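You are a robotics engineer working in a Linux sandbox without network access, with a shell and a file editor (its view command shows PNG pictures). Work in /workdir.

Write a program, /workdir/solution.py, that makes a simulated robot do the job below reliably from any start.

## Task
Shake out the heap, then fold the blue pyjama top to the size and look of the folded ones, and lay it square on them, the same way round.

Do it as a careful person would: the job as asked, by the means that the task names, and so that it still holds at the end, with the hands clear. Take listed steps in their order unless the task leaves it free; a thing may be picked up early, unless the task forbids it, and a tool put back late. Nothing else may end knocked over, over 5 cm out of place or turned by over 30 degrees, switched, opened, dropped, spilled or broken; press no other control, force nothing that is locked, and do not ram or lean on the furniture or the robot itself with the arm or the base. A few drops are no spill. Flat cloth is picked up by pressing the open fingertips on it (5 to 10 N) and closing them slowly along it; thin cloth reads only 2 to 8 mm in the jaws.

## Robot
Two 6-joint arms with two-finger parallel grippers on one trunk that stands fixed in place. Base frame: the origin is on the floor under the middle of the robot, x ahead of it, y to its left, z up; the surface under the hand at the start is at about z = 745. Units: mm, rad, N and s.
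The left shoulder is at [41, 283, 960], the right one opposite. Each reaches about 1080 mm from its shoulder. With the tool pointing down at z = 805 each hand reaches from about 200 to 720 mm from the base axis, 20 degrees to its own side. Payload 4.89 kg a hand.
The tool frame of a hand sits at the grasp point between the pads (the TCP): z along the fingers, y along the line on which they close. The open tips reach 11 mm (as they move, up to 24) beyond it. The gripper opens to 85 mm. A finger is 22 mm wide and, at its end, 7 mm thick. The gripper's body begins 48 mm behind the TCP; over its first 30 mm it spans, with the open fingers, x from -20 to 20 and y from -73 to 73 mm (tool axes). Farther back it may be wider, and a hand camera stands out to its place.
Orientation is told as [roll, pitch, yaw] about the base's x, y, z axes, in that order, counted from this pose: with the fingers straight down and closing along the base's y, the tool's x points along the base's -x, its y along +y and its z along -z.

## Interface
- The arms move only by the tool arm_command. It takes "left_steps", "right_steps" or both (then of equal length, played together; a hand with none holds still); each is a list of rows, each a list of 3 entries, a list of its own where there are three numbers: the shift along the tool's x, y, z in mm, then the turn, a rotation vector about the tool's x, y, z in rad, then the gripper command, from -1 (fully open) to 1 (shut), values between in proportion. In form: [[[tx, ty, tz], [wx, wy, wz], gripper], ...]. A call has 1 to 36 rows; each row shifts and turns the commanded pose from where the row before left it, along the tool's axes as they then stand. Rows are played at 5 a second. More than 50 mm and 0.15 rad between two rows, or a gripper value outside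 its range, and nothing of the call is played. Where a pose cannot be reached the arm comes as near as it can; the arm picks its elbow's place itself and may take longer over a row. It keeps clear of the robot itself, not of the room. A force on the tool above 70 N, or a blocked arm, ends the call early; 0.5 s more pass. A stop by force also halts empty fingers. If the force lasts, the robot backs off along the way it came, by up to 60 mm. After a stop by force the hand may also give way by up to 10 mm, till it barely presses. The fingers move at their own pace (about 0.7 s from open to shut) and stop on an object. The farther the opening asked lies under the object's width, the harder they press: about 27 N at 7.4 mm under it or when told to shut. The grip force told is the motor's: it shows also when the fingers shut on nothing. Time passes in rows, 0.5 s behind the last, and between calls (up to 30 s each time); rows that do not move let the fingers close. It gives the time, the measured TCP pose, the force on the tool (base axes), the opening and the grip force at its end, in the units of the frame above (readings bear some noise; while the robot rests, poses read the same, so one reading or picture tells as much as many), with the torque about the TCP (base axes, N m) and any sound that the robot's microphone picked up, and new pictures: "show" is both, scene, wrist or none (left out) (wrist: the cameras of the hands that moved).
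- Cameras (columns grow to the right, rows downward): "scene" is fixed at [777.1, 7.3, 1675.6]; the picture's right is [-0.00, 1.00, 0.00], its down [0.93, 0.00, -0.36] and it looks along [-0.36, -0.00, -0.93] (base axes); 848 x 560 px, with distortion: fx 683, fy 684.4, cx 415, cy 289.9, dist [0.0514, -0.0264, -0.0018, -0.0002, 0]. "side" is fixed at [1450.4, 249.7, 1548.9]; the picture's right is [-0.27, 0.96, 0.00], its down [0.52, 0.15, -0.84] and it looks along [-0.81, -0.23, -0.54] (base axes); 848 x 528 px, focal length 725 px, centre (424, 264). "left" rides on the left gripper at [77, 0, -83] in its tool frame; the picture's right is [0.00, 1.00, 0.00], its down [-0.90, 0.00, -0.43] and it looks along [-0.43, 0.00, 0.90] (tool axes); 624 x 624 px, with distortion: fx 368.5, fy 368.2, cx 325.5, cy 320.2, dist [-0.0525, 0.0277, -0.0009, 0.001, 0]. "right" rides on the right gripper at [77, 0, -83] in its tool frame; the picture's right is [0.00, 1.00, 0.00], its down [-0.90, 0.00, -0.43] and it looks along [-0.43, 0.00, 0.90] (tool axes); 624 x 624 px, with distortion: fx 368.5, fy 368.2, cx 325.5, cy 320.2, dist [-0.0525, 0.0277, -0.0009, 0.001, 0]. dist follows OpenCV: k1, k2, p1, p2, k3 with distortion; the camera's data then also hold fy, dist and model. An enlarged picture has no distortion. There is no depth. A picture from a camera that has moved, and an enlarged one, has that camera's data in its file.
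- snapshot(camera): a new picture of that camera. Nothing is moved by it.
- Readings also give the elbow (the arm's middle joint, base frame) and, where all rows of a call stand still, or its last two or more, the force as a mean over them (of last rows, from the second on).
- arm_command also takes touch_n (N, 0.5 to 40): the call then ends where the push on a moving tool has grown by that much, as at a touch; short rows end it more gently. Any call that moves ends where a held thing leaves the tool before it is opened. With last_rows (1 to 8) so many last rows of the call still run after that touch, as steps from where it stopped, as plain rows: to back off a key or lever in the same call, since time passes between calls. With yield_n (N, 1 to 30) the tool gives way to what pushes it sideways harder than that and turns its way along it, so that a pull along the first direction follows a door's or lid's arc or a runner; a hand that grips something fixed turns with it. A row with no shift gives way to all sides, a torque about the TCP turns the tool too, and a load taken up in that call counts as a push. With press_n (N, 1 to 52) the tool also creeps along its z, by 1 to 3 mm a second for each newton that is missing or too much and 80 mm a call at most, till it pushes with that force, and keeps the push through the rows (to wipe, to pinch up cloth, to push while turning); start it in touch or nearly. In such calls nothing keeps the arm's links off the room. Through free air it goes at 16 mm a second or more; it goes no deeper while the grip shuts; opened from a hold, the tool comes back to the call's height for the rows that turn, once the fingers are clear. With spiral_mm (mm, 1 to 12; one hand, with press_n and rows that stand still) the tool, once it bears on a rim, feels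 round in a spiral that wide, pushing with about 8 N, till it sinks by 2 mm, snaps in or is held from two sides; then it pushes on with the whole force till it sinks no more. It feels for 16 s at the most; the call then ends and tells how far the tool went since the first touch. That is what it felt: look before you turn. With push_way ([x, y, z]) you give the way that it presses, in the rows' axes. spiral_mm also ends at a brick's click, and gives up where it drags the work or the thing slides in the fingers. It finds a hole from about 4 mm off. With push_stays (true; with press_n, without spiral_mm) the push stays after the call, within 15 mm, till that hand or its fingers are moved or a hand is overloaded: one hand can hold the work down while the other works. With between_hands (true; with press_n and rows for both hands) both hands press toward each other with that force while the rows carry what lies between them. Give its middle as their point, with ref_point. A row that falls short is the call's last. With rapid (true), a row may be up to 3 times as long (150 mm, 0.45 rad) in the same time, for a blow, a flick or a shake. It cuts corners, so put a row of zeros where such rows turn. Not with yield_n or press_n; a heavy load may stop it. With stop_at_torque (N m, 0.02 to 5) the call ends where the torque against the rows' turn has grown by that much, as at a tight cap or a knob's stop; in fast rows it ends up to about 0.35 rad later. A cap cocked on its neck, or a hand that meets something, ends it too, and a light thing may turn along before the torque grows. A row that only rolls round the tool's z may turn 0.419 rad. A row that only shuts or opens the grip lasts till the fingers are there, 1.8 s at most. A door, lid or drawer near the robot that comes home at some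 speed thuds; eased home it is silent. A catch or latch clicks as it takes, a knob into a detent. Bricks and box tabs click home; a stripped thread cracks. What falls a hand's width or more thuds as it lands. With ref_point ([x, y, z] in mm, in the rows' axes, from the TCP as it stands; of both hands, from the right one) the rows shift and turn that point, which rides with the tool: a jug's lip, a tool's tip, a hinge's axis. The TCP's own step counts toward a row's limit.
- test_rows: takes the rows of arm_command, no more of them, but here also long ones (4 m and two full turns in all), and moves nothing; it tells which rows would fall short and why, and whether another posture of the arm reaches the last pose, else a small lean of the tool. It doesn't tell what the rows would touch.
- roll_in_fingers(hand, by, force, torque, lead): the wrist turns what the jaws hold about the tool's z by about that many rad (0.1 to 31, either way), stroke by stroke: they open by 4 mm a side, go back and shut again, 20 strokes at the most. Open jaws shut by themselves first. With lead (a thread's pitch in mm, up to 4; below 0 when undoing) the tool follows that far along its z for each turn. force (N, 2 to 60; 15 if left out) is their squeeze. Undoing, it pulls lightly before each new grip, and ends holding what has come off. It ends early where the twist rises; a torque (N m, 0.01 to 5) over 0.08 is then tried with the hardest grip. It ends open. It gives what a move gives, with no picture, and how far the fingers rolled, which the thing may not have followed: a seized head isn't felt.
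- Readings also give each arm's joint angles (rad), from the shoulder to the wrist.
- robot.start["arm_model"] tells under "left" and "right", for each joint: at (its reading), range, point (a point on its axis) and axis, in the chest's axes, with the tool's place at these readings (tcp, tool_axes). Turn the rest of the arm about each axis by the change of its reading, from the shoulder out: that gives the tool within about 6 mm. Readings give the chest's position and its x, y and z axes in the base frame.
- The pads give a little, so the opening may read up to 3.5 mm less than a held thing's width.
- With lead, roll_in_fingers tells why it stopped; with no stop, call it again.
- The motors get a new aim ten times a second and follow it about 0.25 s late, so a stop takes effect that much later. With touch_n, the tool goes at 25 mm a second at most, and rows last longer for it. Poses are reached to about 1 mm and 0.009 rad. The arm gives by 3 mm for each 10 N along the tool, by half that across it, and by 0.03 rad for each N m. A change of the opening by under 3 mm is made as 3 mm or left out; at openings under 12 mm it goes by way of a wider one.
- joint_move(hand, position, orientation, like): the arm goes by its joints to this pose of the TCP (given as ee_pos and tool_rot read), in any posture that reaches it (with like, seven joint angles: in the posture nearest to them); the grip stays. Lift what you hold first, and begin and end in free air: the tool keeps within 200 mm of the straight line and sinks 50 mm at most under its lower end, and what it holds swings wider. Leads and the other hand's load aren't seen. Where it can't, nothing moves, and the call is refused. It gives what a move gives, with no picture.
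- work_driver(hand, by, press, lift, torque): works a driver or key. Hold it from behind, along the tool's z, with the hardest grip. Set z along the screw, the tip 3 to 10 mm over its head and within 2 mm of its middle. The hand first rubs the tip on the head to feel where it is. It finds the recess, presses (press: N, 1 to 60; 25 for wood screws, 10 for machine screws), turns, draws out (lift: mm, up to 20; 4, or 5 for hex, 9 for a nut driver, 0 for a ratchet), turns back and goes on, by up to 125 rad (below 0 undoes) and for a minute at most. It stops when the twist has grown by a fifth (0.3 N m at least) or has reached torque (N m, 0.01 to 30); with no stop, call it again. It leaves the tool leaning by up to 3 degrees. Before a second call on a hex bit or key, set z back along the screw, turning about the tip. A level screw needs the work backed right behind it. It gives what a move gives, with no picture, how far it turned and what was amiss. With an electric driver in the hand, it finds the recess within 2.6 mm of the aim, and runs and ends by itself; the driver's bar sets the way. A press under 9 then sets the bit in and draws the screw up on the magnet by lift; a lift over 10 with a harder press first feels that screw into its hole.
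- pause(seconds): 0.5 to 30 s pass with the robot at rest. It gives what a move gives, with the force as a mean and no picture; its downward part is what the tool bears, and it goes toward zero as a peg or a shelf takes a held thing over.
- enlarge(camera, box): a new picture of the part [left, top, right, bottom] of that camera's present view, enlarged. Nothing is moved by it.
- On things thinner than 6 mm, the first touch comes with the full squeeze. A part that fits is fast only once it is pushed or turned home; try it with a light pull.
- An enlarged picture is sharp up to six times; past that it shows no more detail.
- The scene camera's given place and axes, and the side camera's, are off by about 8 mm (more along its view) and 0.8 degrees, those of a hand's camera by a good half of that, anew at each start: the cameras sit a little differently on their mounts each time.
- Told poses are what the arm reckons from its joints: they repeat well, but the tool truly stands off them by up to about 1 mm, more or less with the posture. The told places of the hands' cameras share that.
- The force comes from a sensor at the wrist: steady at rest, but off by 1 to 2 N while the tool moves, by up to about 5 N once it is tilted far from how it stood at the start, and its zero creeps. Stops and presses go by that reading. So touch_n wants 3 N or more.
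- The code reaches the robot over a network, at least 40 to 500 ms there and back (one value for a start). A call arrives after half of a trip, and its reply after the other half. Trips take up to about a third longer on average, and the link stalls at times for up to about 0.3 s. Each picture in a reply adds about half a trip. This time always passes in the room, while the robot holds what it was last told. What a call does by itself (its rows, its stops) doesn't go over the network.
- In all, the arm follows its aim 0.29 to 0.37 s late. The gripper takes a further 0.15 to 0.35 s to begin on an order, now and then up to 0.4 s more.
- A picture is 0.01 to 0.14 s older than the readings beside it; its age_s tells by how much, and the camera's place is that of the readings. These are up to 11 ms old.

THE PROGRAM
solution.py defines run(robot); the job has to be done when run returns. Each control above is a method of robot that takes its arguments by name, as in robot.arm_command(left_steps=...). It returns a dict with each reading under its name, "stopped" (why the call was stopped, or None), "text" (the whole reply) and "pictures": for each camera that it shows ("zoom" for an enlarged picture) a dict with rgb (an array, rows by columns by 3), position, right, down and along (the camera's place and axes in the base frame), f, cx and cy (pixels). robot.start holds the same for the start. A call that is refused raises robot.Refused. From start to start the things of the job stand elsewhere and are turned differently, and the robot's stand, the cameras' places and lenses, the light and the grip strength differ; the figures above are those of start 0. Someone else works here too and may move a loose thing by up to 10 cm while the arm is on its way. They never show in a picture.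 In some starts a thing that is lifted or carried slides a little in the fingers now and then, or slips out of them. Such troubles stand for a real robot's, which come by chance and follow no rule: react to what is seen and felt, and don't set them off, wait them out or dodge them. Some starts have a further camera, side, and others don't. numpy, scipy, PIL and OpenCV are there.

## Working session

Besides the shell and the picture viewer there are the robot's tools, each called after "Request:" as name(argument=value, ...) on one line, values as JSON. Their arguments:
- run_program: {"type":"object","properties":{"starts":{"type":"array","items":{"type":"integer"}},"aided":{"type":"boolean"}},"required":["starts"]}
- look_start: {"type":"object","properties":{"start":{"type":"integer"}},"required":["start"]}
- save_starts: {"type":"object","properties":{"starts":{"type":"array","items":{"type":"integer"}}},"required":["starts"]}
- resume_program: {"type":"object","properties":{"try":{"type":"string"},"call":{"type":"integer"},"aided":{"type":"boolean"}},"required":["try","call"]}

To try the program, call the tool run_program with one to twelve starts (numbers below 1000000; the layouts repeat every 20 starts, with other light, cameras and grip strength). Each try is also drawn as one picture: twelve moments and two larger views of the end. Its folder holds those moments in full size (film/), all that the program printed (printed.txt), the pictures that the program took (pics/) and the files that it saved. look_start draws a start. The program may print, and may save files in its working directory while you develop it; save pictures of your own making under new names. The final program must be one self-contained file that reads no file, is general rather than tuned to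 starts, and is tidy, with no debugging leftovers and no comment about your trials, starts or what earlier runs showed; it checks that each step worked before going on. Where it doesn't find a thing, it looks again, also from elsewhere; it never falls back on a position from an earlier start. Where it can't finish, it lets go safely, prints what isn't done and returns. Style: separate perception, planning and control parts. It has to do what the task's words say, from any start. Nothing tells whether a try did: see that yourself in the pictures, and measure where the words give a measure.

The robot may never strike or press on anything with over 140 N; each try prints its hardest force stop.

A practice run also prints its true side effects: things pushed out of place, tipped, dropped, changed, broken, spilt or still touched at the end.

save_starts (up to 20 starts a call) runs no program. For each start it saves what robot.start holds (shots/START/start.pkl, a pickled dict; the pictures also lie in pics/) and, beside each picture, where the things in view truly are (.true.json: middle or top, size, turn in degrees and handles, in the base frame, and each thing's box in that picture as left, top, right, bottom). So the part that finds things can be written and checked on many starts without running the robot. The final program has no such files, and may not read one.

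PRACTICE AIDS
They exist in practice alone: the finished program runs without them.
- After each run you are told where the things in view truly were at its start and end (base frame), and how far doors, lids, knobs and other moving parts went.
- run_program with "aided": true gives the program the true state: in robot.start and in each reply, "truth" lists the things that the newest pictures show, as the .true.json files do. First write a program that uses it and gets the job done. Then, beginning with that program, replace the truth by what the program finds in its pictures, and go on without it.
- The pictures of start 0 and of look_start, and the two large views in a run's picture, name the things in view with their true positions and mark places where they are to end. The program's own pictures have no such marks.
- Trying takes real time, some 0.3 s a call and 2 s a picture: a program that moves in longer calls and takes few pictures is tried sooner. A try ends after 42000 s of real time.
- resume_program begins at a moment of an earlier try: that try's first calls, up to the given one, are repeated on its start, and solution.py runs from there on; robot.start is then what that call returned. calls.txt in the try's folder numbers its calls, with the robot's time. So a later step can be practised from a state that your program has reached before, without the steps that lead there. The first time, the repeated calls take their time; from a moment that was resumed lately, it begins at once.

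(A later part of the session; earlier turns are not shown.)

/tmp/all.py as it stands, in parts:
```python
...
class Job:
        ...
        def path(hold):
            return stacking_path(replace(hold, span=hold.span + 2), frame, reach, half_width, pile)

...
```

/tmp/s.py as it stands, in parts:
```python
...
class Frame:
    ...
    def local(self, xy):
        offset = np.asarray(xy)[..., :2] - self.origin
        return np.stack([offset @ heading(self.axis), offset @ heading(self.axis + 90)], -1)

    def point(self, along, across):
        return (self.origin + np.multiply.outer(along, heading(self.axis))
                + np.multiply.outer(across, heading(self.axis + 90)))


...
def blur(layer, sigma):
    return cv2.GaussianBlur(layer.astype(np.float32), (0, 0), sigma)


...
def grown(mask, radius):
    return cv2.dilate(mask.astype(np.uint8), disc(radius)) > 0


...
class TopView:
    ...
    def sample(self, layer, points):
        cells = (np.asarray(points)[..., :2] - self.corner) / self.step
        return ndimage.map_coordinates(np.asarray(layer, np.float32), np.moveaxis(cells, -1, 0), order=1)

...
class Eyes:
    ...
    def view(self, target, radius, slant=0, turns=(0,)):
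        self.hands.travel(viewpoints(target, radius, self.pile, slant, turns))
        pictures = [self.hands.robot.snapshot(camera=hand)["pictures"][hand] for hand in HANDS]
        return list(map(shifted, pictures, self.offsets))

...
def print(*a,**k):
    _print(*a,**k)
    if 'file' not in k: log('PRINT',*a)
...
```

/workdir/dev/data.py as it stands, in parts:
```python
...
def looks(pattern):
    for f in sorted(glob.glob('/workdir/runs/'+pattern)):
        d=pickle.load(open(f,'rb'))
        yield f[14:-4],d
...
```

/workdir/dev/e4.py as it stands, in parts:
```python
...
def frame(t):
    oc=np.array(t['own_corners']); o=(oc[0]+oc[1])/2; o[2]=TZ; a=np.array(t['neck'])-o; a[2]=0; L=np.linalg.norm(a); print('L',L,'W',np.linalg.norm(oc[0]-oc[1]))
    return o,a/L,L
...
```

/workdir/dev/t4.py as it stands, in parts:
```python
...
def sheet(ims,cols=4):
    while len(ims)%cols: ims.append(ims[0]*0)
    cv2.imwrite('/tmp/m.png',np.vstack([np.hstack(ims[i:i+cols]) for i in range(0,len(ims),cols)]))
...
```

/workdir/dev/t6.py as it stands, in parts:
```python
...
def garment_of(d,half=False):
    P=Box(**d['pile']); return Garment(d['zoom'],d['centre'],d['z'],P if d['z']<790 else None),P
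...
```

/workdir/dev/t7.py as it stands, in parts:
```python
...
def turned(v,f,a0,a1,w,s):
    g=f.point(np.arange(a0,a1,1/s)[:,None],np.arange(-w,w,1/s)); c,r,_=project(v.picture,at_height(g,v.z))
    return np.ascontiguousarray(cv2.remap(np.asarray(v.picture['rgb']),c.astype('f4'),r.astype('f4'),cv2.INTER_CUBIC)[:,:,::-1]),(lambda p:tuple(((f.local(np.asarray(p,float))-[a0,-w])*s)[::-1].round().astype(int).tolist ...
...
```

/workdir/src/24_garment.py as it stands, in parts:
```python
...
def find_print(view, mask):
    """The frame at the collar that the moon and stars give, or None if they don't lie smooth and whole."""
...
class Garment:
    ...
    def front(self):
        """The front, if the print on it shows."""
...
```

```bash
cd /workdir; cat src/30_motion.py src/60_eyes.py; cat dev/aid.py dev/mk.sh dev/p4.py
```

```text
# ---------------------------------------------------------------------------
# Planning: arm motions
# ---------------------------------------------------------------------------

ARM_BASE = {"left": np.array([60.0, 420.0, 960.0]), "right": np.array([60.0, -420.0, 960.0])}
UPPER_ARM, FOREARM, WRIST_OFFSET, WRIST_LINK, TOOL_LENGTH = 425.0, 392.0, 134.0, 100.0, 242.0
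FINGERS_DOWN = np.diag([-1.0, 1.0, -1.0])
TIP = 22.0                  # from the TCP to where the fingertips hold cloth
ROW_SHIFT, ROW_TURN = 48.0, 0.145
LINK_RADII = np.array([50.0, 55.0, 38.0, 40.0, 40.0, 42.0, 22.0, 32.0, 16.0])
ARM_GAP = 25.0              # kept between the two arms
LEANS = np.array([(x, y) for x in range(-72, 73, 6) for y in range(-72, 73, 6)
                  if np.hypot(x, y) <= 72], float)


@dataclass
class Aim:
    """Where a hand's fingertips are to be; the tool may lean as the reach needs it."""
    point: np.ndarray
    yaw: float
    lean: np.ndarray = field(default_factory=lambda: np.zeros(2))   # where the tips point, by how much
    level_tips: bool = False                                        # lean only about the closing line
    rigid: bool = False                                             # lean exactly as given


def tool_rotation(yaw, lean):
    lean = np.radians(np.asarray(lean, float))
    tilt = np.stack([lean[..., 1], -lean[..., 0], np.zeros(lean.shape[:-1])], -1)
    upright = Rotation.from_euler("z", yaw, degrees=True).as_matrix() @ FINGERS_DOWN
    return Rotation.from_rotvec(tilt).as_matrix() @ upright


def aim_of(tcp, rotation):
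    """The aim that gives this tool pose."""
    z = rotation[:, 2]
    lean = z[:2] / max(length(z[:2]), 1e-9) * np.degrees(np.arccos(np.clip(-z[2], -1, 1)))
    spin = tool_rotation(0.0, lean).T @ rotation
    return Aim(tcp + TIP * z, -float(azimuth(spin[:, 0])), lean, rigid=True)


def pose_of(aim):
    rotation = tool_rotation(aim.yaw, aim.lean)
    return aim.point - TIP * rotation[:, 2], rotation


class Posture:
    """The links of one arm as capsules, for any number of tool poses."""

    def __init__(self, hand, tcp, rotation):
        x, y, z = (rotation[..., i] for i in range(3))
        base, wrist = ARM_BASE[hand], tcp - TOOL_LENGTH * z
        spread = np.maximum(length((wrist - base)[..., :2]), WRIST_OFFSET + 1)
        swing = azimuth(wrist - base) + SIDE[hand] * np.degrees(np.arcsin(WRIST_OFFSET / spread))
        out, inward = at_height(heading(swing), 0.0), at_height(heading(swing - 90 * SIDE[hand]), 0.0)
        link = SIDE[hand] * np.cross(inward, z)
        link /= length(link)[..., None]
        knuckle = wrist - WRIST_LINK * link
        ahead, above = ((knuckle - base) * out).sum(-1), knuckle[..., 2] - base[2]
        self.stretch = np.hypot(ahead, above)
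        cosine = (UPPER_ARM ** 2 + self.stretch ** 2 - FOREARM ** 2) / (2 * UPPER_ARM * self.stretch)
        rise = (np.arctan2(above, ahead) + np.arccos(np.clip(cosine, -1, 1)))[..., None]
        elbow = base + UPPER_ARM * (np.cos(rise) * out + np.sin(rise) * UP)
        self.roll = np.degrees(np.arctan2((np.cross(link, -x) * z).sum(-1), (link * -x).sum(-1)))
        self.ahead = ahead
        camera = tcp + 85 * x - 100 * z
        links = [(base + 138 * inward, elbow + 138 * inward), (elbow + 27 * inward, elbow + 147 * inward),
                 (elbow + 7 * inward, knuckle - 127 * inward), (knuckle - 147 * inward, knuckle - 7 * inward),
                 (knuckle - 10 * link, knuckle + 110 * link), (wrist - 20 * z, wrist + 140 * z),
                 (tcp - 72 * z - 45 * y, tcp - 72 * z + 45 * y), (camera, camera - z),
                 (tcp - 50 * z, tcp + 8 * z)]
        self.starts = np.stack([a for a, _ in links], -2)
        self.ends = np.stack([b for _, b in links], -2)

    def workable(self, pile, slack=0.0):
        """Within the joints' range, and clear of the table and the pile."""
        points = np.concatenate([self.starts[..., 2:-1, :], self.ends[..., 2:-1, :]], -2)
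        radii = np.tile(LINK_RADII[2:-1], 2)
        ground = TABLE_Z if pile is None else np.where(pile.distance(points) < radii, pile.top, TABLE_Z)
        clear = (points[..., 2] - radii - ground).min(-1) > 12 - slack
        return (clear & (self.stretch < 803 + slack) & (self.ahead > 140 - slack)
                & (np.abs(self.roll) < 163 + slack))


def arm_gap(left, right, left_index=Ellipsis, right_index=Ellipsis):
    """The least distance between the links of the two arms."""
    p, q = left.starts[left_index][..., :, None, :], right.starts[right_index][..., None, :, :]
    u, v = left.ends[left_index][..., :, None, :] - p, right.ends[right_index][..., None, :, :] - q
    w = p - q
    uu, vv, uv, uw, vw = ((a * b).sum(-1) for a, b in ((u, u), (v, v), (u, v), (u, w), (v, w)))
    s = np.clip((uv * vw - vv * uw) / np.maximum(uu * vv - uv ** 2, 1e-6), 0, 1)
    t = np.clip((uv * s + vw) / vv, 0, 1)
    s = np.clip((uv * t - uw) / uu, 0, 1)
    gaps = length(w + s[..., None] * u - t[..., None] * v) - LINK_RADII[:, None] - LINK_RADII
    return gaps.min((-1, -2))


def choose_leans(aims, before, pile):
    """Fix both tools' leans: as near as can be to those wished for and those before."""
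    options = {}
    for hand, aim in aims.items():
        if aim.rigid:
            leans = aim.lean[None]
        elif aim.level_tips:
            leans = np.arange(-40, 41, 4.0)[:, None] * heading(aim.yaw)
        else:
            leans = aim.lean + LEANS
            leans = leans[length(leans) <= 75]
        rotation = tool_rotation(aim.yaw, leans)
        posture = Posture(hand, aim.point - TIP * rotation[..., 2], rotation)
        cost = length(leans - aim.lean) ** 2
        if before is not None:
            cost = cost + 0.25 * length(leans - before[hand].lean) ** 2
        usable = np.flatnonzero(posture.workable(pile) | aim.rigid)
        if not len(usable):
            return None
        options[hand] = leans, posture, cost, usable[np.argsort(cost[usable])]
    (_, left, left_cost, lefts), (_, right, right_cost, rights) = options["left"], options["right"]
    i, j = lefts[0], rights[0]
    if arm_gap(left, right, i, j) < ARM_GAP + 12 and len(lefts) * len(rights) > 1:
        few = [index[:120:max(1, min(len(index), 120) // 24)] for index in (lefts, rights)]
        i, j = (grid.ravel() for grid in np.meshgrid(*few))
        clear = arm_gap(left, right, i, j) >= ARM_GAP + 12
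        if not clear.any():
            return None
        best = np.argmin(np.where(clear, left_cost[i] + right_cost[j], np.inf))
        i, j = i[best], j[best]
    return {hand: replace(aims[hand], lean=options[hand][0][k], rigid=True) for hand, k in zip(HANDS, (i, j))}


def blend(first, second, share):
    return {hand: Aim(first[hand].point + share * (second[hand].point - first[hand].point),
                      first[hand].yaw + share * (second[hand].yaw - first[hand].yaw),
                      first[hand].lean + share * (second[hand].lean - first[hand].lean)) for hand in HANDS}


def connect(first, second, pile, depth=3):
    """The stations that lead from one pair of fixed aims to the next without a clash."""
    stations = [blend(first, second, share) for share in np.linspace(0, 1, 9)[1:-1]]
    postures = {hand: Posture(hand, *map(np.array, zip(*(pose_of(s[hand]) for s in stations)))) for hand in HANDS}
    moving = [hand for hand in HANDS if first[hand] is not second[hand]]
    if any(np.abs(np.diff(postures[hand].roll)).max() > 180 for hand in moving):
        return None
    if (all(postures[hand].workable(pile, slack=9).all() for hand in moving)
            and arm_gap(*postures.values()).min() >= ARM_GAP):
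        return [second]
    if depth == 0:
        return None
    halfway = blend(first, second, 0.5)
    middle = choose_leans({hand: halfway[hand] if hand in moving else first[hand] for hand in HANDS}, None, pile)
    if middle is None:
        return None
    middle.update({hand: first[hand] for hand in HANDS if hand not in moving})
    head = connect(first, middle, pile, depth - 1)
    tail = head and connect(middle, second, pile, depth - 1)
    return tail and head + tail


def plan_route(start, waypoints, pile):
    """Stations from the start through the waypoints, or None. A hand without an aim stays."""
    route = [start]
    for waypoint in waypoints:
        here = route[-1]
        there = choose_leans({**here, **waypoint}, here, pile)
        if there is None:
            return None
        for hand in HANDS:
            if hand in waypoint:
                roll = [Posture(hand, *pose_of(aim[hand])).roll for aim in (here, there)]
                turn = roll[0] - roll[1]
                there[hand].yaw = here[hand].yaw + turn + wrap(there[hand].yaw - here[hand].yaw - turn)
            else:
                there[hand] = here[hand]
        leg = connect(here, there, pile)
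        if leg is None:
            return None
        route += leg
    return route


def sample_route(route, shift=ROW_SHIFT):
    """Tool poses along the route, one pair for each row."""
    fine = [route[0]] + [blend(a, b, share) for a, b in zip(route, route[1:]) for share in np.linspace(0, 1, 7)[1:]]
    effort = np.zeros(len(fine) - 1)
    for hand in HANDS:
        tcp, rotation = map(np.array, zip(*(pose_of(station[hand]) for station in fine)))
        turn = Rotation.from_matrix(rotation[:-1].transpose(0, 2, 1) @ rotation[1:]).magnitude()
        effort = np.maximum.reduce([effort, length(np.diff(tcp, axis=0)) / shift, turn / (ROW_TURN * shift / ROW_SHIFT)])
    effort = np.r_[0, np.cumsum(effort + 1e-6)]
    poses = []
    for index in np.interp(np.linspace(0, effort[-1], int(effort[-1]) + 2)[1:], effort, np.arange(len(fine))):
        whole = min(int(index), len(fine) - 2)
        poses.append({hand: pose_of(aim) for hand, aim in blend(fine[whole], fine[whole + 1], index - whole).items()})
    return poses



# ---------------------------------------------------------------------------
# Control: the hand cameras
# ---------------------------------------------------------------------------

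SURVEY_SPOTS = np.array([(540, 0), (860, 0), (700, -330), (700, 330), (420, 0)], float)
WIDE_VIEW = 260.0
STACK_Z = TABLE_Z + 40       # a first guess at the pile's height
FREE_RIM = 0.93


class Eyes:
    """Looks with the hand cameras, and keeps track of the table and the pile."""

    def __init__(self, hands):
        self.hands = hands
        self.table = None
        self.offsets = np.zeros((2, 2))     # of the two cameras from their told places

    @property
    def pile(self):
        return self.hands.pile

    def view(self, target, radius, slant=0, turns=(0,)):
        self.hands.travel(viewpoints(target, radius, self.pile, slant, turns))
        pictures = [self.hands.robot.snapshot(camera=hand)["pictures"][hand] for hand in HANDS]
        return list(map(shifted, pictures, self.offsets))

    def close_ups(self, pictures, points, z):
        points = np.concatenate([at_height(points, height) for height in (TABLE_Z, z + 30)])
        pictures = [self.hands.robot.enlarge(camera=hand, box=box_round(picture, points))["pictures"]["zoom"]
                    for hand, picture in zip(HANDS, pictures)]
        return list(map(shifted, pictures, self.offsets))

    def view_pile(self, pile):
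        return self.close_ups(self.view(pile.origin, 190), pile.corners(50), pile.top)

    def survey(self):
        """Find the table and the pile on it; returns where the heap was seen."""
        pictures = self.view(SURVEY_SPOTS[0], WIDE_VIEW)
        for spot in SURVEY_SPOTS[1:]:
            pictures += self.view(spot, WIDE_VIEW)
            self.table = find_table(pictures)
            for moon in sight_moons(pictures, STACK_Z) if self.table else []:
                self.hands.pile = self.pile_under(moon)
                if self.pile:
                    sighting = sight_garment(pictures, self.table, self.pile)
                    return sighting[0].mean(0) if sighting else spot
        raise Setback("the folded tops are nowhere to be seen")

    def pile_under(self, moon):
        """The pile that bears this moon, with its height, or None. The moon also tells the cameras' offsets."""
        views = [self.view(moon, 190, 22), self.view(moon, 190, 0, (90, 60, 0)), self.view(moon, 190, -10)]
        fix = triangulate_moon(views, moon, STACK_Z)
        if fix is None:
            return None
        place, offsets = fix
        self.offsets = self.offsets + offsets
        found = measure_pile(list(map(shifted, views[-1], offsets)), place[:2], float(place[2]))
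        return found[0] if found and found[1] > 0.6 else None

    def check_pile(self):
        """Measure the pile anew; while other cloth covers it, it stays as it was seen last."""
        known = self.pile
        found = measure_pile(self.view_pile(known), known.origin, known.top)
        if not found or found[1] < FREE_RIM:
            for moon in sight_moons(self.view(known.origin, WIDE_VIEW), known.top):
                if length(moon - known.origin) < 170:
                    again = measure_pile(self.view(moon, 210), moon, known.top)
                    found = again if again and (not found or again[1] > found[1]) else found
        if found:
            pile, free = found
            if free >= FREE_RIM or max(abs(pile.length - known.length), abs(pile.width - known.width)) < 10:
                self.hands.pile = pile

    def find_garment(self, place, radius, z=CLOTH_Z):
        """The loose top, looked for at a place and then all over the table; None if it isn't there."""
        for spot in [place, *SURVEY_SPOTS]:
            pictures = self.view(spot, radius)
            sighting = sight_garment(pictures, self.table, self.pile)
            for _ in range(2):
                if sighting and not sighting[1]:
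                    pictures = self.view((sighting[0].min(0) + sighting[0].max(0)) / 2, WIDE_VIEW + 20)
                    sighting = sight_garment(pictures, self.table, self.pile)
            if sighting:
                points = sighting[0]
                return Garment(self.close_ups(pictures, points, z), (points.min(0) + points.max(0)) / 2, z, self.pile)
            radius = WIDE_VIEW
        return None

    def see_stack(self):
        """What lies on the pile, seen together with it."""
        return Garment(self.view_pile(self.pile), self.pile.origin, self.pile.top + 28)


import os,pickle,time,json
T0=time.time(); LOG=open('log.txt','a'); STATE={'n':0,'truth':None}
def startno(): return int(os.getcwd().split('start')[-1].split('_')[0])
def log(*a): print(*a,file=LOG,flush=True)
def rnd(x): return np.round(x).astype(int).tolist()
def top(truth): return ([t for t in truth or [] if t['name'].startswith('blue')] or [None])[0]
def wrapm(cls,name,after=None,before=None):
    f=getattr(cls,name)
    def g(s,*a,**k):
        if before: before(s,*a,**k)
        r=f(s,*a,**k)
        if after: after(s,r,*a,**k)
        return r
    setattr(cls,name,g)
_cmd=Hands.command
def _command(s,rows,**o):
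    try: _cmd(s,rows,**o)
    finally:
        l=s.reading; log('   t',l['time_s'],round(time.time()-T0),len(next(iter(rows.values()))),*[k for k in o if k!='push_way'],*[f"{h[0]}:{rnd(l[h+'_ee_pos'])} F{l[h+'_ft_force']} w{l[h+'_grip_width']} f{l[h+'_finger_force']}" for h in rows],(l['stopped'] or '')[:90])
Hands.command=_command
def dump(name,**d):
    STATE['n']+=1; name='%02d_%s'%(STATE['n'],name); pickle.dump(dict(d,truth=STATE['truth']),open(name+'.pkl','wb')); return name
class Spy:
    def __init__(s,r): s.r=r; s.Refused=r.Refused; s.start=r.start
    def arm_command(s,**k): return s.r.arm_command(**k)
    def pause(s,**k): return s.r.pause(**k)
    def enlarge(s,**k): return s.r.enlarge(**k)
    def snapshot(s,**k):
        r=s.r.snapshot(**k)
        if r.get('truth'): STATE['truth']=list({t['name']+str(t.get('centre',[0,0,0])[2]>766 and 'yaw' in t):t for t in (STATE['truth'] or [])+r['truth']}.values())
        return r
def _view(s,r,*a): s.last=r; s.all=getattr(s,'all',[])+r
wrapm(Eyes,'view',_view)
def _zoom(s,r,*a): s.zoom=r
wrapm(Eyes,'close_ups',_zoom)
def box(b): return b and (rnd(b.origin),round(b.axis,1),round(b.length),round(b.width),round(b.top))
wrapm(Eyes,'survey',lambda s,r:log(dump('survey',pictures=s.all),'table',box(s.table),'pile',box(s.pile),'heap',rnd(r),'offsets',s.offsets.round(1).tolist()))
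wrapm(Eyes,'check_pile',lambda s,r:log(dump('pile',zoom=s.zoom,pile=vars(s.pile)) if STATE['n']<2 else 'pile',box(s.pile)))
def _garment(s,g,place=None,radius=None,z=None):
    if g is None: return log('no garment')
    t=top(STATE['truth']); sh=g.shoulders(); f=g.front; nk=f and round(f.neckline,2); f=f and f.frame
    log(dump('look' if z is None and place is not None else 'half' if place is not None else 'stack',zoom=s.zoom,centre=g.views[0].corner+340,z=g.views[0].z,pile=vars(s.pile),table=vars(s.table)),'open %.2f'%g.openness,'shoulders',sh and (rnd(sh.frame.origin),round(sh.frame.axis),sh.face_up,round(sh.misfit,1)),'print',f and (rnd(f.origin),round(f.axis)),'neck',nk)
    if t: log('   truth',json.dumps({k:v for k,v in t.items() if k not in('name','box')}))
wrapm(Eyes,'find_garment',_garment); wrapm(Eyes,'see_stack',_garment)
wrapm(Hands,'take',before=lambda s,g,r:log('TAKE',{h:(rnd(x.point),round(x.closing),round(r[1][-1][h].yaw),rnd(r[1][-1][h].lean)) for h,x in g.items()}))
def _follow(s,route,*a,**k):
    if s.holding(): log('   route',[{h[0]:(rnd(st[h].point),round(st[h].yaw),rnd(st[h].lean)) for h in s.holding()} for st in route[1:]])
wrapm(Hands,'follow',before=_follow)
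for n in ('spread','fold_bottom','stack','take_off_pile','set_down'): wrapm(Job,n,before=lambda s,*a,n=n:log('STEP',n,[x for x in a if not isinstance(x,(Shoulders,HalfFold,dict))]))
_mhf=measure_half_fold
def measure_half_fold(*a):
    s=_mhf(*a); log('HALF fold %.0f collar %.0f hem %.0f slope %.2f'%(s.fold,s.collar,s.hem,s.slope),a[1]); return s
_print=print
def print(*a,**k):
    _print(*a,**k)
    if 'file' not in k: log('PRINT',*a)
_run=run
def run(robot):
    try: _run(Spy(robot))
    except StopIteration: log('stopped by plan')
#!/bin/bash
cd /workdir; cat src/*.py dev/aid.py "$1" > solution.py
ORDER=[162,163,170,186,196,187,176,168,173,181,193,198]
def closing(s,v,hands,press):
    log('VARIANT',v)
    def wig(openings,amp=1.0,rise=0.): return {h:[s.row(h,(amp*(-1)**i,0,-rise),opening=o) for i,o in enumerate(openings)] for h in hands}
    def raw(rows,**o):
        t=time.time(); t0=s.reading['time_s']
        s.reading=s.robot.arm_command(**{h+'_steps':r for h,r in rows.items()},**o); l=s.reading
        log('   c',v,len(next(iter(rows.values()))),'press' if o else 'plain','dt %.1f real %d'%(l['time_s']-t0,time.time()-t),*[f"{h[0]}:z{l[h+'_ee_pos'][2]} F{l[h+'_ft_force'][2]} w{l[h+'_grip_width']} f{l[h+'_finger_force']}" for h in rows],(l['stopped'] or '')[:90],'|',l['text'][:160].replace('\n',' '))
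    s.opening.update(dict.fromkeys(hands,0.))
    if v=='A': raw(wig([28,19,10,0,0,0]),**press)
    if v=='B': raw(wig([0]*8,.3),**press)
    if v=='C': raw(wig([0,0]),**press); raw(wig([0]*4,0),**press)
    if v=='D': raw(wig([28,19,10,0,0,0,0,0],1.,.25))
    if v=='E': raw(wig([19,2.],0),**press); raw(wig([0,0],1.,1.))
    if v=='F': raw(wig([13],0),**press); raw(wig([0]*6,1.,0.))
    raw({h:[s.row(h,s.pose(h)[1].T@UP*15)]*3 for h in hands})
def pinch(s,route,hands):
    i=ORDER.index(startno()); unloaded={h:s.force(h)[2] for h in hands}
    s.feel(route,hands,4.0)
    for n,v in enumerate(('ABCDEF'[i%6],'ABCDEF'[(i+2+i//6)%6])):
        down=np.mean([s.pose(h)[1].T@-UP for h in hands],axis=0)
        press={'press_n':7.,'push_way':(down/length(down)).tolist()}
        for _ in range(4):
            s.command({h:[s.row(h)]*3 for h in hands},**press)
            if all(s.force(h)[2]-unloaded[h]>3.8 for h in hands): break
        closing(s,v,hands,press)
        if n==0:
            s.opening.update(dict.fromkeys(hands,38.))
            s.command({h:[s.row(h,s.pose(h)[1].T@UP*-10)]*4 for h in hands})
    raise StopIteration
Hands.pinch=pinch
```

```bash
cd /workdir; cat src/20_see.py; cat dev/t7.py dev/t8.py; grep -v '^   ' runs/015_start209/log.txt | cut -c1-220
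```

```text
# ---------------------------------------------------------------------------
# Perception: pictures redrawn as seen from above
# ---------------------------------------------------------------------------

CLOTH_Z = TABLE_Z + 6
FINGER_SLOPE = 0.08         # below this line of sight a hand camera may see its own fingers


def project(picture, points):
    """Columns and rows of points in a picture, and their slope below its axis."""
    offset = np.asarray(points, float) - picture["position"]
    depth = np.maximum(offset @ picture["along"], 1e-3)
    x, y = (np.clip(offset @ picture[axis] / depth, -1.5, 1.5) for axis in ("right", "down"))
    k1, k2, p1, p2, k3 = np.zeros(5) if picture.get("dist") is None else picture["dist"]
    r2 = x * x + y * y
    gain = 1 + r2 * (k1 + r2 * (k2 + r2 * k3))
    return (picture["cx"] + picture["f"] * (x * gain + 2 * p1 * x * y + p2 * (r2 + 2 * x * x)),
            picture["cy"] + picture.get("fy", picture["f"]) * (y * gain + p1 * (r2 + 2 * y * y) + 2 * p2 * x * y), y)


def shifted(picture, offset):
    """The picture with its camera's place moved along the picture's right and down."""
    return {**picture, "position": picture["position"] + offset @ np.array([picture["right"], picture["down"]])}


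def blur(layer, sigma):
    return cv2.GaussianBlur(layer.astype(np.float32), (0, 0), sigma)


def disc(radius):
    return cv2.getStructuringElement(cv2.MORPH_ELLIPSE, (2 * int(radius) + 1,) * 2)


def grown(mask, radius):
    return cv2.dilate(mask.astype(np.uint8), disc(radius)) > 0


def opened(mask, radius):
    return cv2.morphologyEx(mask.astype(np.uint8), cv2.MORPH_OPEN, disc(radius)) > 0


def pieces(mask, least):
    """The connected parts of a mask with at least so many cells, the largest first."""
    count, labels, stats, _ = cv2.connectedComponentsWithStats(mask.astype(np.uint8))
    areas = stats[:, cv2.CC_STAT_AREA]
    return [labels == i for i in sorted(range(1, count), key=lambda i: -areas[i]) if areas[i] >= least]


class TopView:
    """A hand camera's picture on a level square grid; rows run along x and columns along y."""

    def __init__(self, picture, centre, radius, z, step=1.0):
        self.picture, self.z, self.step = picture, z, step
        self.corner = np.asarray(centre[:2], float) - radius
        self.grid = self.corner + step * np.indices((int(2 * radius / step),) * 2).transpose(1, 2, 0)
        rgb = np.asarray(picture["rgb"], np.float32)
        columns, rows, slope = project(picture, at_height(self.grid, z))
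        self.pixels = columns.astype(np.float32), rows.astype(np.float32)
        self.seen = ((columns > 1) & (rows > 1) & (columns < rgb.shape[1] - 2) & (rows < rgb.shape[0] - 2)
                     & (slope < FINGER_SLOPE))
        self.shade = self.redraw(np.log(rgb.sum(-1) + 20))
        red, green, blue = self.redraw(blur(rgb, 0.8)).transpose(2, 0, 1)
        total = red + green + blue + 20
        self.tint = (blue - (red + green) / 2) / total
        pale = self.seen & (np.abs(self.tint) < 0.08)
        if pale.any():
            self.tint -= np.median(self.tint[pale & (total >= np.median(total[pale]))])
        self.blue = self.seen & (self.tint > 0.075) & (blue - green > 0.3 * (blue - red)) & (total > 70)
        self.yellow = self.seen & (self.tint < -0.075)
        self.light = self.seen & ~self.blue & (self.shade > np.median(self.shade[self.blue]) if self.blue.any() else False)

    def redraw(self, layer):
        return cv2.remap(layer, *self.pixels, cv2.INTER_LINEAR, borderMode=cv2.BORDER_REPLICATE)

    @cached_property
    def curvature(self):
        smooth = blur(self.shade, 1.2)
        return [blur(cv2.Sobel(smooth, -1, *order) / 4, 1.0) for order in ((0, 2), (1, 1), (2, 0))]

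    def line_strength(self, points, normals):
        """From 0 to 1: how plainly a thin dark line, square to the normals, runs through the points."""
        xx, xy, yy = (self.sample(layer, points) for layer in self.curvature)
        x, y = normals[..., 0], normals[..., 1]
        across = xx * x * x + 2 * xy * x * y + yy * y * y
        return np.clip((across - np.abs(xx + yy - across) - 0.002) / 0.012, 0, 1)

    def sample(self, layer, points):
        cells = (np.asarray(points)[..., :2] - self.corner) / self.step
        return ndimage.map_coordinates(np.asarray(layer, np.float32), np.moveaxis(cells, -1, 0), order=1)

    def middle(self, mask):
        return self.grid[mask].mean(0)

    def area(self, mask):
        return float(mask.sum()) * self.step ** 2

    def cloth(self):
        """Blue cloth together with the print on it."""
        blue = opened(self.blue, 2 / self.step)
        bays = cv2.morphologyEx(blue.astype(np.uint8), cv2.MORPH_CLOSE, disc(24 / self.step)) > 0
        joined = cv2.morphologyEx((blue | (bays & self.yellow)).astype(np.uint8), cv2.MORPH_CLOSE, disc(2 / self.step))
        return ndimage.binary_fill_holes(joined)

    def hidden_by(self, box, margin):
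        """The cells that a block standing on the table covers in this picture."""
        camera = self.picture["position"]
        corners = np.concatenate([at_height(box.corners(margin), z) for z in (TABLE_Z, box.top)])
        shadow = camera + (corners - camera) * ((camera[2] - self.z) / (camera[2] - corners[:, 2:]))
        cells = np.round((shadow[:, :2] - self.corner) / self.step).astype(np.int32)[:, ::-1]
        return cv2.fillConvexPoly(np.zeros(self.seen.shape, np.uint8), cv2.convexHull(cells.copy()), 1) > 0
"half / stack sheets, drawn in the garment's or the pile's frame"
import sys; sys.path.insert(0,'dev')
from t6 import *
def turned(v,f,a0,a1,w,s):
    g=f.point(np.arange(a0,a1,1/s)[:,None],np.arange(-w,w,1/s)); c,r,_=project(v.picture,at_height(g,v.z))
    return np.ascontiguousarray(cv2.remap(np.asarray(v.picture['rgb']),c.astype('f4'),r.astype('f4'),cv2.INTER_CUBIC)[:,:,::-1]),(lambda p:tuple(((f.local(np.asarray(p,float))-[a0,-w])*s)[::-1].round().astype(int).tolist()))
if __name__=='__main__':
  ims=[]; both=len(sys.argv)>3
  for n,d in looks(sys.argv[1]):
    g,P=garment_of(d); t=blue(d['truth']); fr=g.front and (g.front.frame,g.front.outline); stack='stack' in n; T=pile_for(n)
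    for v in g.views[0 if both else 1:]:
        if stack: f=T; im,px=turned(v,f,-160,160,160,1.5); cv2.polylines(im,[np.array([px(c) for c in T.corners()])],True,(0,0,255),1)
        else:
            f=fr[0] if fr else Frame(g.centre-[130,0],0.); im,px=turned(v,f,-90,390,240,1.); cv2.line(im,px(f.point(0,-115)),px(f.point(0,115)),(255,0,255),1); cv2.line(im,px(f.point(223,-150)),px(f.point(223,150)),(255,0,255),1)
        for i,c in enumerate(t['own_corners']+[t['neck']]): cv2.putText(im,'HHSSN'[i],tuple(np.add(px(c),(-5,5)).tolist()),0,.45,(0,255,255),1)
        if stack:
            cv2.polylines(im,[np.array([px(c) for c in t['corners']])],True,(0,200,0),1)
        cv2.putText(im,n[9:],(3,20),0,.6,(0,0,0),2); ims.append(im)
    print(n,'corners',f.local(np.array(t['corners'])).round().astype(int).tolist(),'neck',f.local(np.array(t['neck'])).round(),'top',t['top_z'],'c',f.local(np.array(t['centre'])).round(),t['lies_open'],*([('print',T.local(fr[0].origin).round(),round(fr[0].axis-T.axis,1),'out',P.distance(fr[1]).max().round(),'pile',T.local(P.origin).round(),round(P.axis-T.axis,1))] if stack and fr else []))
  sheet(ims,int(sys.argv[2]))
"rows of looks per run, with the grasps that were taken"
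import sys,re; sys.path.insert(0,'dev')
from t6 import *
rows=[]; N=int(sys.argv[2]); size=int(sys.argv[3])
for k in sys.argv[4:]:
    run=f'{sys.argv[1]}_start{k}'; L=open(f'runs/{run}/log.txt').read().split('\n'); ims=[]
    for n,d in looks(run+'/*look.pkl'):
        t=blue(d['truth'])
        if t['lies_open']<0.25 and not os.environ.get('HEAP'): continue
        g,P=garment_of(d); im=draw(g,'',g.shoulders(),680); px=px_of(g.views[1])
        for i,c in enumerate(t['own_corners']+[t['neck']]): cv2.putText(im,'HHSSN'[i],tuple(np.add(px(c),(-8,8)).tolist()),0,.9,(0,255,255),2)
        i=[j for j,l in enumerate(L) if l.startswith(n.split('/')[1])][0]; tk=[l for l in L[i:i+4] if l.startswith('TAKE')]
        if tk: p=[px(np.array(x[0],float)) for x in eval(tk[0][5:]).values()]; cv2.line(im,p[0],p[-1],(0,128,255),3)
        im=im[50:630,50:630].copy(); cv2.putText(im,f"{k}/{n.split('/')[1][:2]} {g.openness:.2f}",(3,570),0,1,(0,0,0),5); cv2.putText(im,f"{k}/{n.split('/')[1][:2]} {g.openness:.2f}",(3,570),0,1,(255,255,255),2)
        ims.append(cv2.resize(im,(size,size),interpolation=cv2.INTER_AREA))
    rows+=ims
sheet(rows,N)
01_survey table ([979, -92], np.float64(46.5), 774, 1104, 745) pile ([510, 24], np.float64(44.2), 214, 181, 780) heap [730, -212] offsets [[-11.0, -4.5], [1.6, 8.3]]
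02_pile ([509, 24], np.float64(44.0), 216, 184, 780)
03_look open 0.18 shoulders None print None neck None
TAKE {'left': ([682, -133], 106, 16, [0, 0]), 'right': ([762, -317], -82, 8, [0, 0])}
STEP spread [None, 278.0, 460.0]
pile ([508, 24], np.float64(44.3), 216, 182, 780)
04_look open 0.51 shoulders ([950, 244], -100, np.False_, np.float64(9.5)) print None neck None
TAKE {'left': ([1063, 220], -115, -10, [28, -5]), 'right': ([836, 261], -85, 20, [38, 13])}
STEP spread [384.0, 278.0, None]
pile ([509, 24], np.float64(43.8), 216, 184, 780)
05_look open 0.52 shoulders ([700, 158], 16, np.False_, np.float64(9.5)) print None neck None
TAKE {'left': ([673, 270], 1, -89, [0, 0]), 'right': ([734, 48], 31, 121, [0, 0])}
PRINT Looking again, as a pinch came up empty
STEP set_down []
pile ([508, 24], np.float64(44.1), 216, 182, 780)
06_look open 0.52 shoulders None print None neck None
TAKE {'left': ([1030, 214], 30, -45, [17, -17]), 'right': ([884, -12], -78, 12, [4, 1])}
STEP spread [385.0, 230.0, 320.0]
pile ([509, 24], np.float64(44.0), 216, 184, 780)
07_look open 0.66 shoulders None print None neck None
TAKE {'left': ([720, 345], 127, 37, [0, 0]), 'right': ([923, 4], -79, 11, [12, 2])}
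STEP spread [None, 278.0, 460.0]
pile ([509, 24], np.float64(44.3), 216, 182, 780)
08_look open 0.44 shoulders None print None neck None
TAKE {'left': ([853, 88], 107, 17, [0, 0]), 'right': ([880, -235], -131, -41, [0, 0])}
STEP spread [None, 278.0, 460.0]
pile ([508, 24], np.float64(44.0), 216, 182, 780)
09_look open 0.35 shoulders None print None neck None
TAKE {'left': ([999, 234], 124, 19, [11, 4]), 'right': ([874, -32], 173, 83, [0, 0])}
STEP spread [None, 278.0, 460.0]
pile ([509, 24], np.float64(43.6), 214, 184, 780)
10_look open 0.47 shoulders None print ([988, 326], -84) neck 0.44
TAKE {'left': ([827, 116], 159, -111, [0, 0]), 'right': ([954, -64], -71, 19, [11, 4])}
STEP spread [385.0, 230.0, 320.0]
pile ([509, 24], np.float64(44.1), 216, 182, 780)
11_look open 0.53 shoulders None print None neck None
TAKE {'left': ([934, 45], 75, -15, [12, -3]), 'right': ([727, -233], -147, -57, [0, 0])}
STEP spread [None, 278.0, 460.0]
pile ([509, 24], np.float64(43.9), 216, 184, 780)
12_look open 0.44 shoulders None print None neck None
TAKE {'left': ([795, 251], 126, 36, [0, 0]), 'right': ([882, -45], -108, -18, [0, 0])}
STEP spread [None, 278.0, 460.0]
pile ([508, 24], np.float64(44.1), 214, 182, 780)
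13_look open 0.66 shoulders None print None neck None
TAKE {'left': ([724, -39], 149, 59, [0, 0]), 'right': ([804, -307], -117, -27, [0, 0])}
STEP spread [385.0, 230.0, 320.0]
pile ([508, 23], np.float64(43.9), 216, 184, 780)
14_look open 0.79 shoulders ([751, -213], 20, np.False_, np.float64(6.1)) print None neck None
STEP fold_bottom []
TAKE {'left': ([716, -103], 5, -85, [0, 0]), 'right': ([794, -319], 35, -55, [0, 0])}
pile ([509, 24], np.float64(43.9), 214, 184, 780)
15_half open 0.43 shoulders None print ([824, 207], 138) neck 0.85
HALF fold 204 collar -13 hem 9 slope 0.00 False
STEP stack []
TAKE {'left': ([634, 257], 228, -42, [3, -3]), 'right': ([718, 182], 228, 138, [-3, 3])}
16_stack open 0.26 shoulders None print ([427, -46], 43) neck 0.92
PRINT The top lies folded on the pile.
```

```bash
cd /workdir; cat dev/t6.py | head -60; python3 dev/t8.py 015 4 450 209 && echo ok
```

```text
import sys; sys.path.insert(0,'dev')
from t4 import *
def garment_of(d,half=False):
    P=Box(**d['pile']); return Garment(d['zoom'],d['centre'],d['z'],P if d['z']<790 else None),P
def px_of(v): return lambda p:tuple(((np.asarray(p)[:2]-v.corner)/v.step)[::-1].astype(int).tolist())
if __name__=='__main__':
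  ims=[]
  for n,d in looks(sys.argv[1]):
    g,P=garment_of(d); im=draw(g,n[4:],g.shoulders(),680); px=px_of(g.views[1]); t=blue(d['truth'])
    for i,c in enumerate(t['own_corners']): cv2.putText(im,'HHSS'[i],tuple(np.add(px(c),(-6,6)).tolist()),0,.6,(0,255,255),2)
    opts=corner_grasps(g,P,[])
    for o,col in zip(opts[:2],((0,255,0),(255,128,0))):
        p=[px(x.point) for x in o[0].values()]; cv2.line(im,p[0],p[-1],col,2)
    r=int(sys.argv[2]) if len(sys.argv)>2 else 340; im=im[340-r:340+r,340-r:340+r].copy(); cv2.putText(im,n[4:],(3,22),0,.7,(0,0,0),2)
    ims.append(cv2.resize(im,(380,380),interpolation=cv2.INTER_AREA))
  sheet(ims,4)
ok
```

View /tmp/m.png

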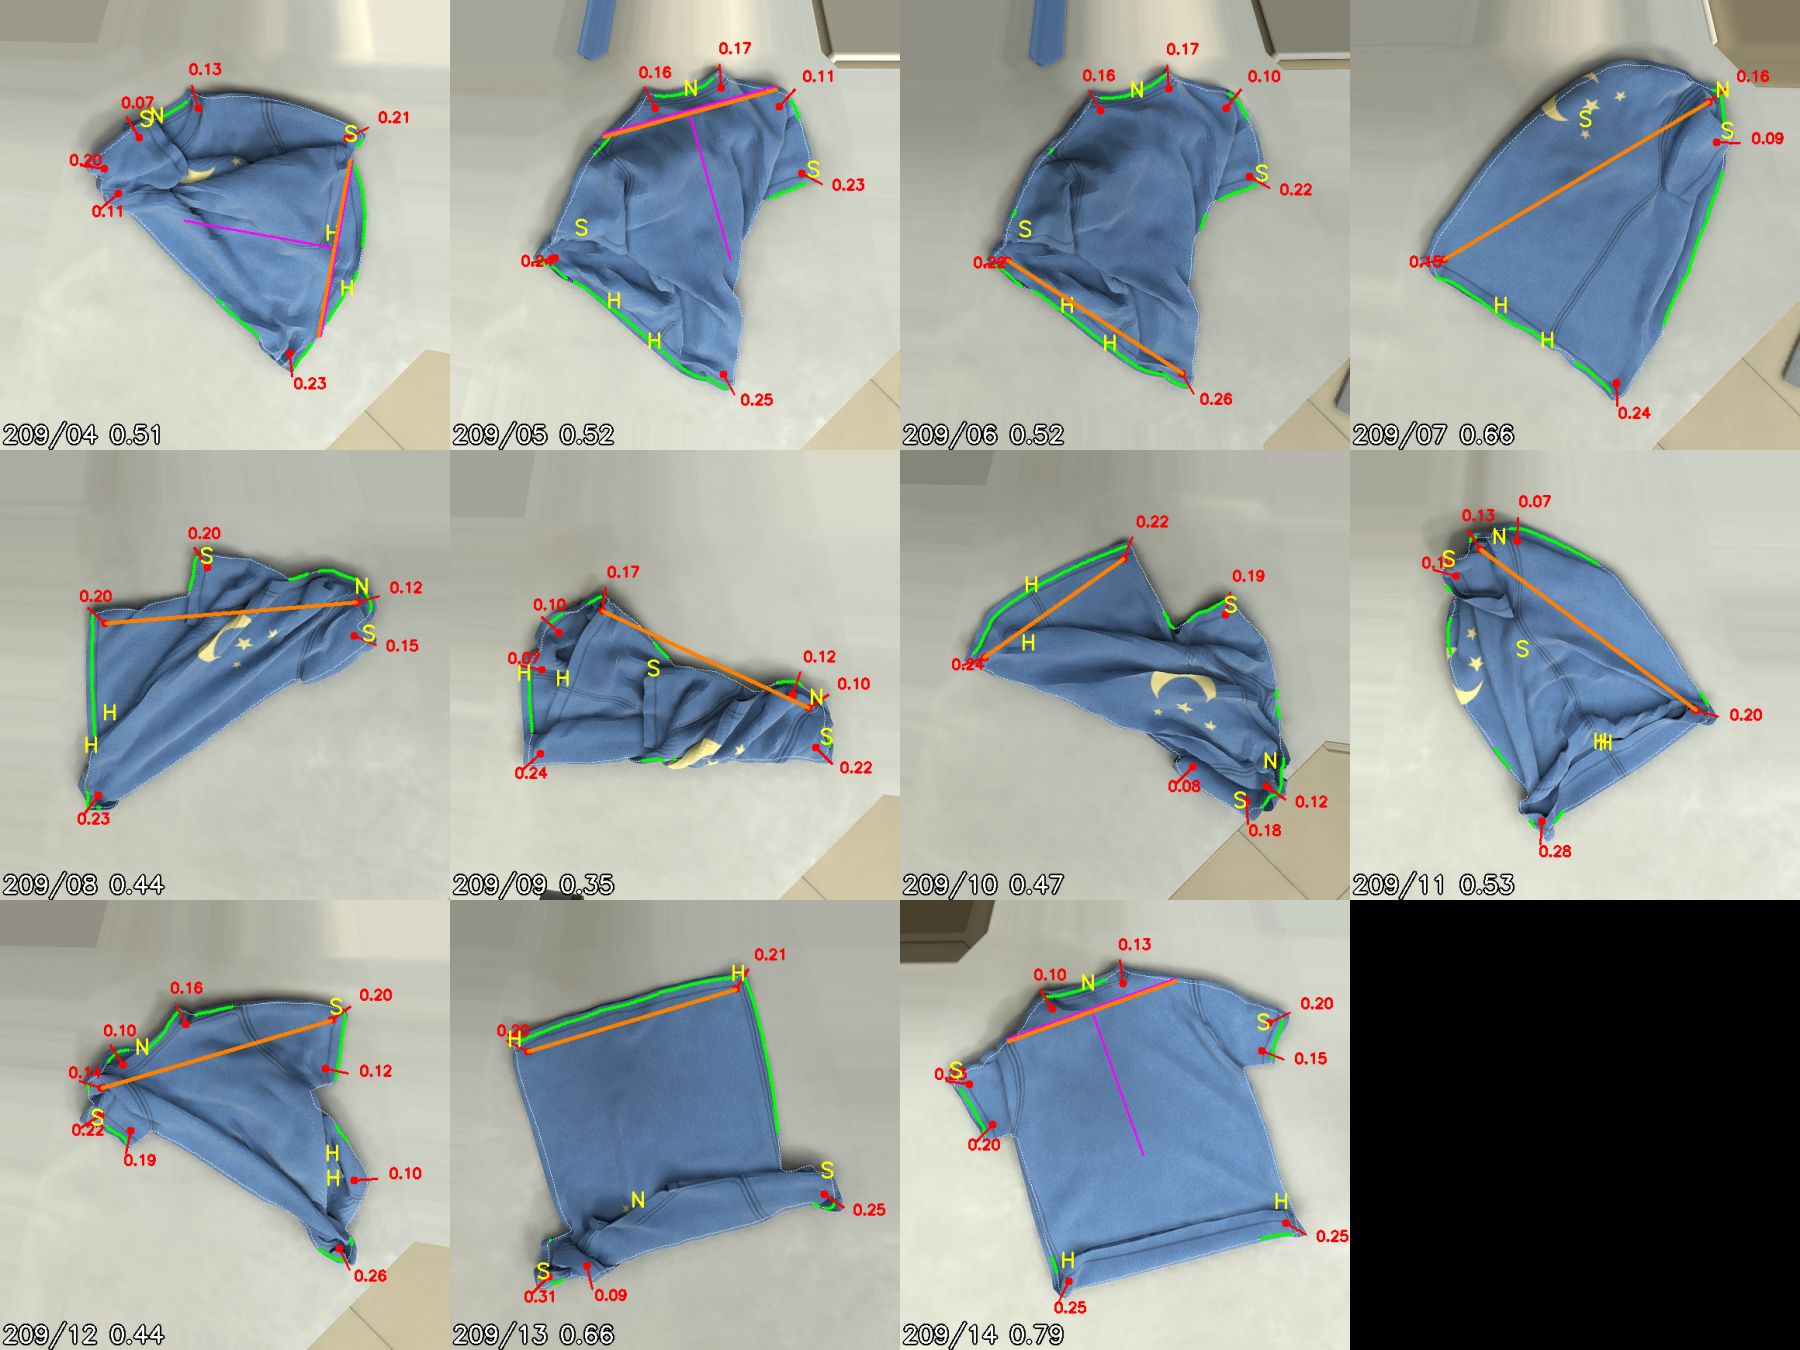

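```bash
cd /workdir; cat dev/t4.py | head -40; cat > dev/t13.py <<'EOF'
"wrinkle measure of half folds / stacks"
import sys; sys.path.insert(0,'dev')
from t7 import *
def rough(view,frame,mask,a1,w):
    g=frame.point(np.arange(20,a1,2.)[:,None],np.arange(-w,w+1,2.))
    a,c=frame.local(g).transpose(2,0,1)
    ok=~grown(~view.blue|~mask,6)
    wgt=ok.astype('f4')
    band=blur(view.shade*wgt,2.5)/np.maximum(blur(wgt,2.5),1e-3)-blur(view.shade*wgt,9)/np.maximum(blur(wgt,9),1e-3)
    use=(view.sample(ok,g)>.9)&(a>72-c**2/90)
    b=view.sample(band,g)[use]
    return float(np.sqrt(np.mean(b**2)))*100, float((np.abs(b)>.05).mean())*100
if __name__=='__main__':
  res=[]
  for pat in sys.argv[2:]:
    for n,d in looks(pat):
        try: g,P=garment_of(d)
        except Exception as e: print(n,e); continue
        if not g.front: continue
        r=[]
        for v,m in zip(g.views,g.masks):
            f=find_print(v,m)
            if f: r.append(rough(v,f,m,185,95 if 'half' in n else 80))
        r=np.array(r); v=g.views[1]
        im,px=turned(v,g.front.frame,-50,250,150,1.0)
        cv2.putText(im,n[1:3]+n[9:15]+' %.1f %.1f'%tuple(r[[0,-1],0]),(3,16),0,.55,(0,0,255),2)
        res.append((r[:,0].mean(),n,r.round(1).tolist(),im))
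  res.sort(key=lambda x:-x[0])
  print(len(res),[round(x[0],1) for x in res])
  sheet([x[3] for x in res[:int(sys.argv[1])]],6)
EOF
time python3 dev/t13.py 30 '01[1-5]_*/*half.pkl' && echo ok
```

```text
import sys,cv2,numpy as np,json,time
sys.path.insert(0,'dev'); from data import *
globals().update(load_src())
def pile_for(n):
    k=int(n.split('start')[1].split('/')[0])%20
    tr=json.load(open(f'/workdir/shots/{k}/pics/000_scene.true.json'))['things']; x=max([t for t in tr if 'yaw' in t],key=lambda t:t['centre'][2])
    return Box(np.array(x['centre'][:2]),x['yaw']-90,229,189,786.)
def draw(g,title,sh=None,size=470):
    v=g.views[1]; im=np.ascontiguousarray(v.redraw(np.asarray(v.picture['rgb']))[:,:,::-1]); px=lambda p:tuple(((np.asarray(p)[:2]-v.corner)/v.step)[::-1].astype(int).tolist())
    for p,s in zip(g.contour,g.stitched): cv2.circle(im,px(p),2 if s else 0,(0,255,0) if s else (255,255,255),-1)
    for c in g.corners: cv2.circle(im,px(c.point),5,(0,0,255),-1); cv2.line(im,px(c.point),px(c.point+30*heading(c.outward)),(0,0,255),2); cv2.putText(im,'%.2f'%c.sharpness,px(c.point+45*heading(c.outward)),0,.6,(0,0,255),2)
    if sh:
        cv2.line(im,px(sh.frame.point(0,-115)),px(sh.frame.point(0,115)),(255,0,255),2); cv2.line(im,px(sh.frame.origin),px(sh.frame.point(200,0)),(255,0,255),2); title+=' up%d %.1f'%(sh.face_up,sh.misfit)
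    cv2.putText(im,title,(3,22),0,.8,(0,0,0),4); cv2.putText(im,title,(3,22),0,.8,(0,255,255),2); return cv2.resize(im,(size,size),interpolation=cv2.INTER_AREA)
def sheet(ims,cols=4):
    while len(ims)%cols: ims.append(ims[0]*0)
    cv2.imwrite('/tmp/m.png',np.vstack([np.hstack(ims[i:i+cols]) for i in range(0,len(ims),cols)]))
if __name__=='__main__':
  ims=[]
  for pat in sys.argv[1:]:
    for n,d in looks(pat):
        t=blue(d['truth']); pics=d.get('zoom') or d['pictures']; t0=time.time()
        g=Garment([pics[h] for h in HANDS],np.array(t['centre'][:2]),pile_for(n)); t1=time.time(); sh=g.shoulders(); t2=time.time()
        per=[find_shoulders(v,m) for v,m in zip(g.views,g.masks)]
        print(n,round(g.openness,2),t['lies_open'],[p and round(p.misfit,1) for p in per],sh and sh.frame.local(np.array(t['neck'])).round(),round(t1-t0,2),round(t2-t1,2))
        ims.append(draw(g,n[4:],sh,376))
  sheet(ims,5)
36 [np.float64(6.1), np.float64(5.9), np.float64(5.0), np.float64(4.8), np.float64(4.7), np.float64(4.6), np.float64(4.4), np.float64(4.3), np.float64(4.1), np.float64(4.1), np.float64(3.8), np.float64(3.6), np.float64(3.5), np.float64(3.4), np.float64(3.3), np.float64(3.3), np.float64(3.3), np.float64(3.1), np.float64(3.0), np.float64(3.0), np.float64(2.9), np.float64(2.7), np.float64(2.5), np.float64(2.3), np.float64(2.3), np.float64(1.9), np.float64(1.8), np.float64(1.8), np.float64(1.8), np.float64(1.6), np.float64(1.5), np.float64(1.5), np.float64(1.5), np.float64(1.4), np.float64(1.4), np.float64(1.3)]
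ok
real	0m13.689s
user	0m13.593s
sys	0m0.803s
```

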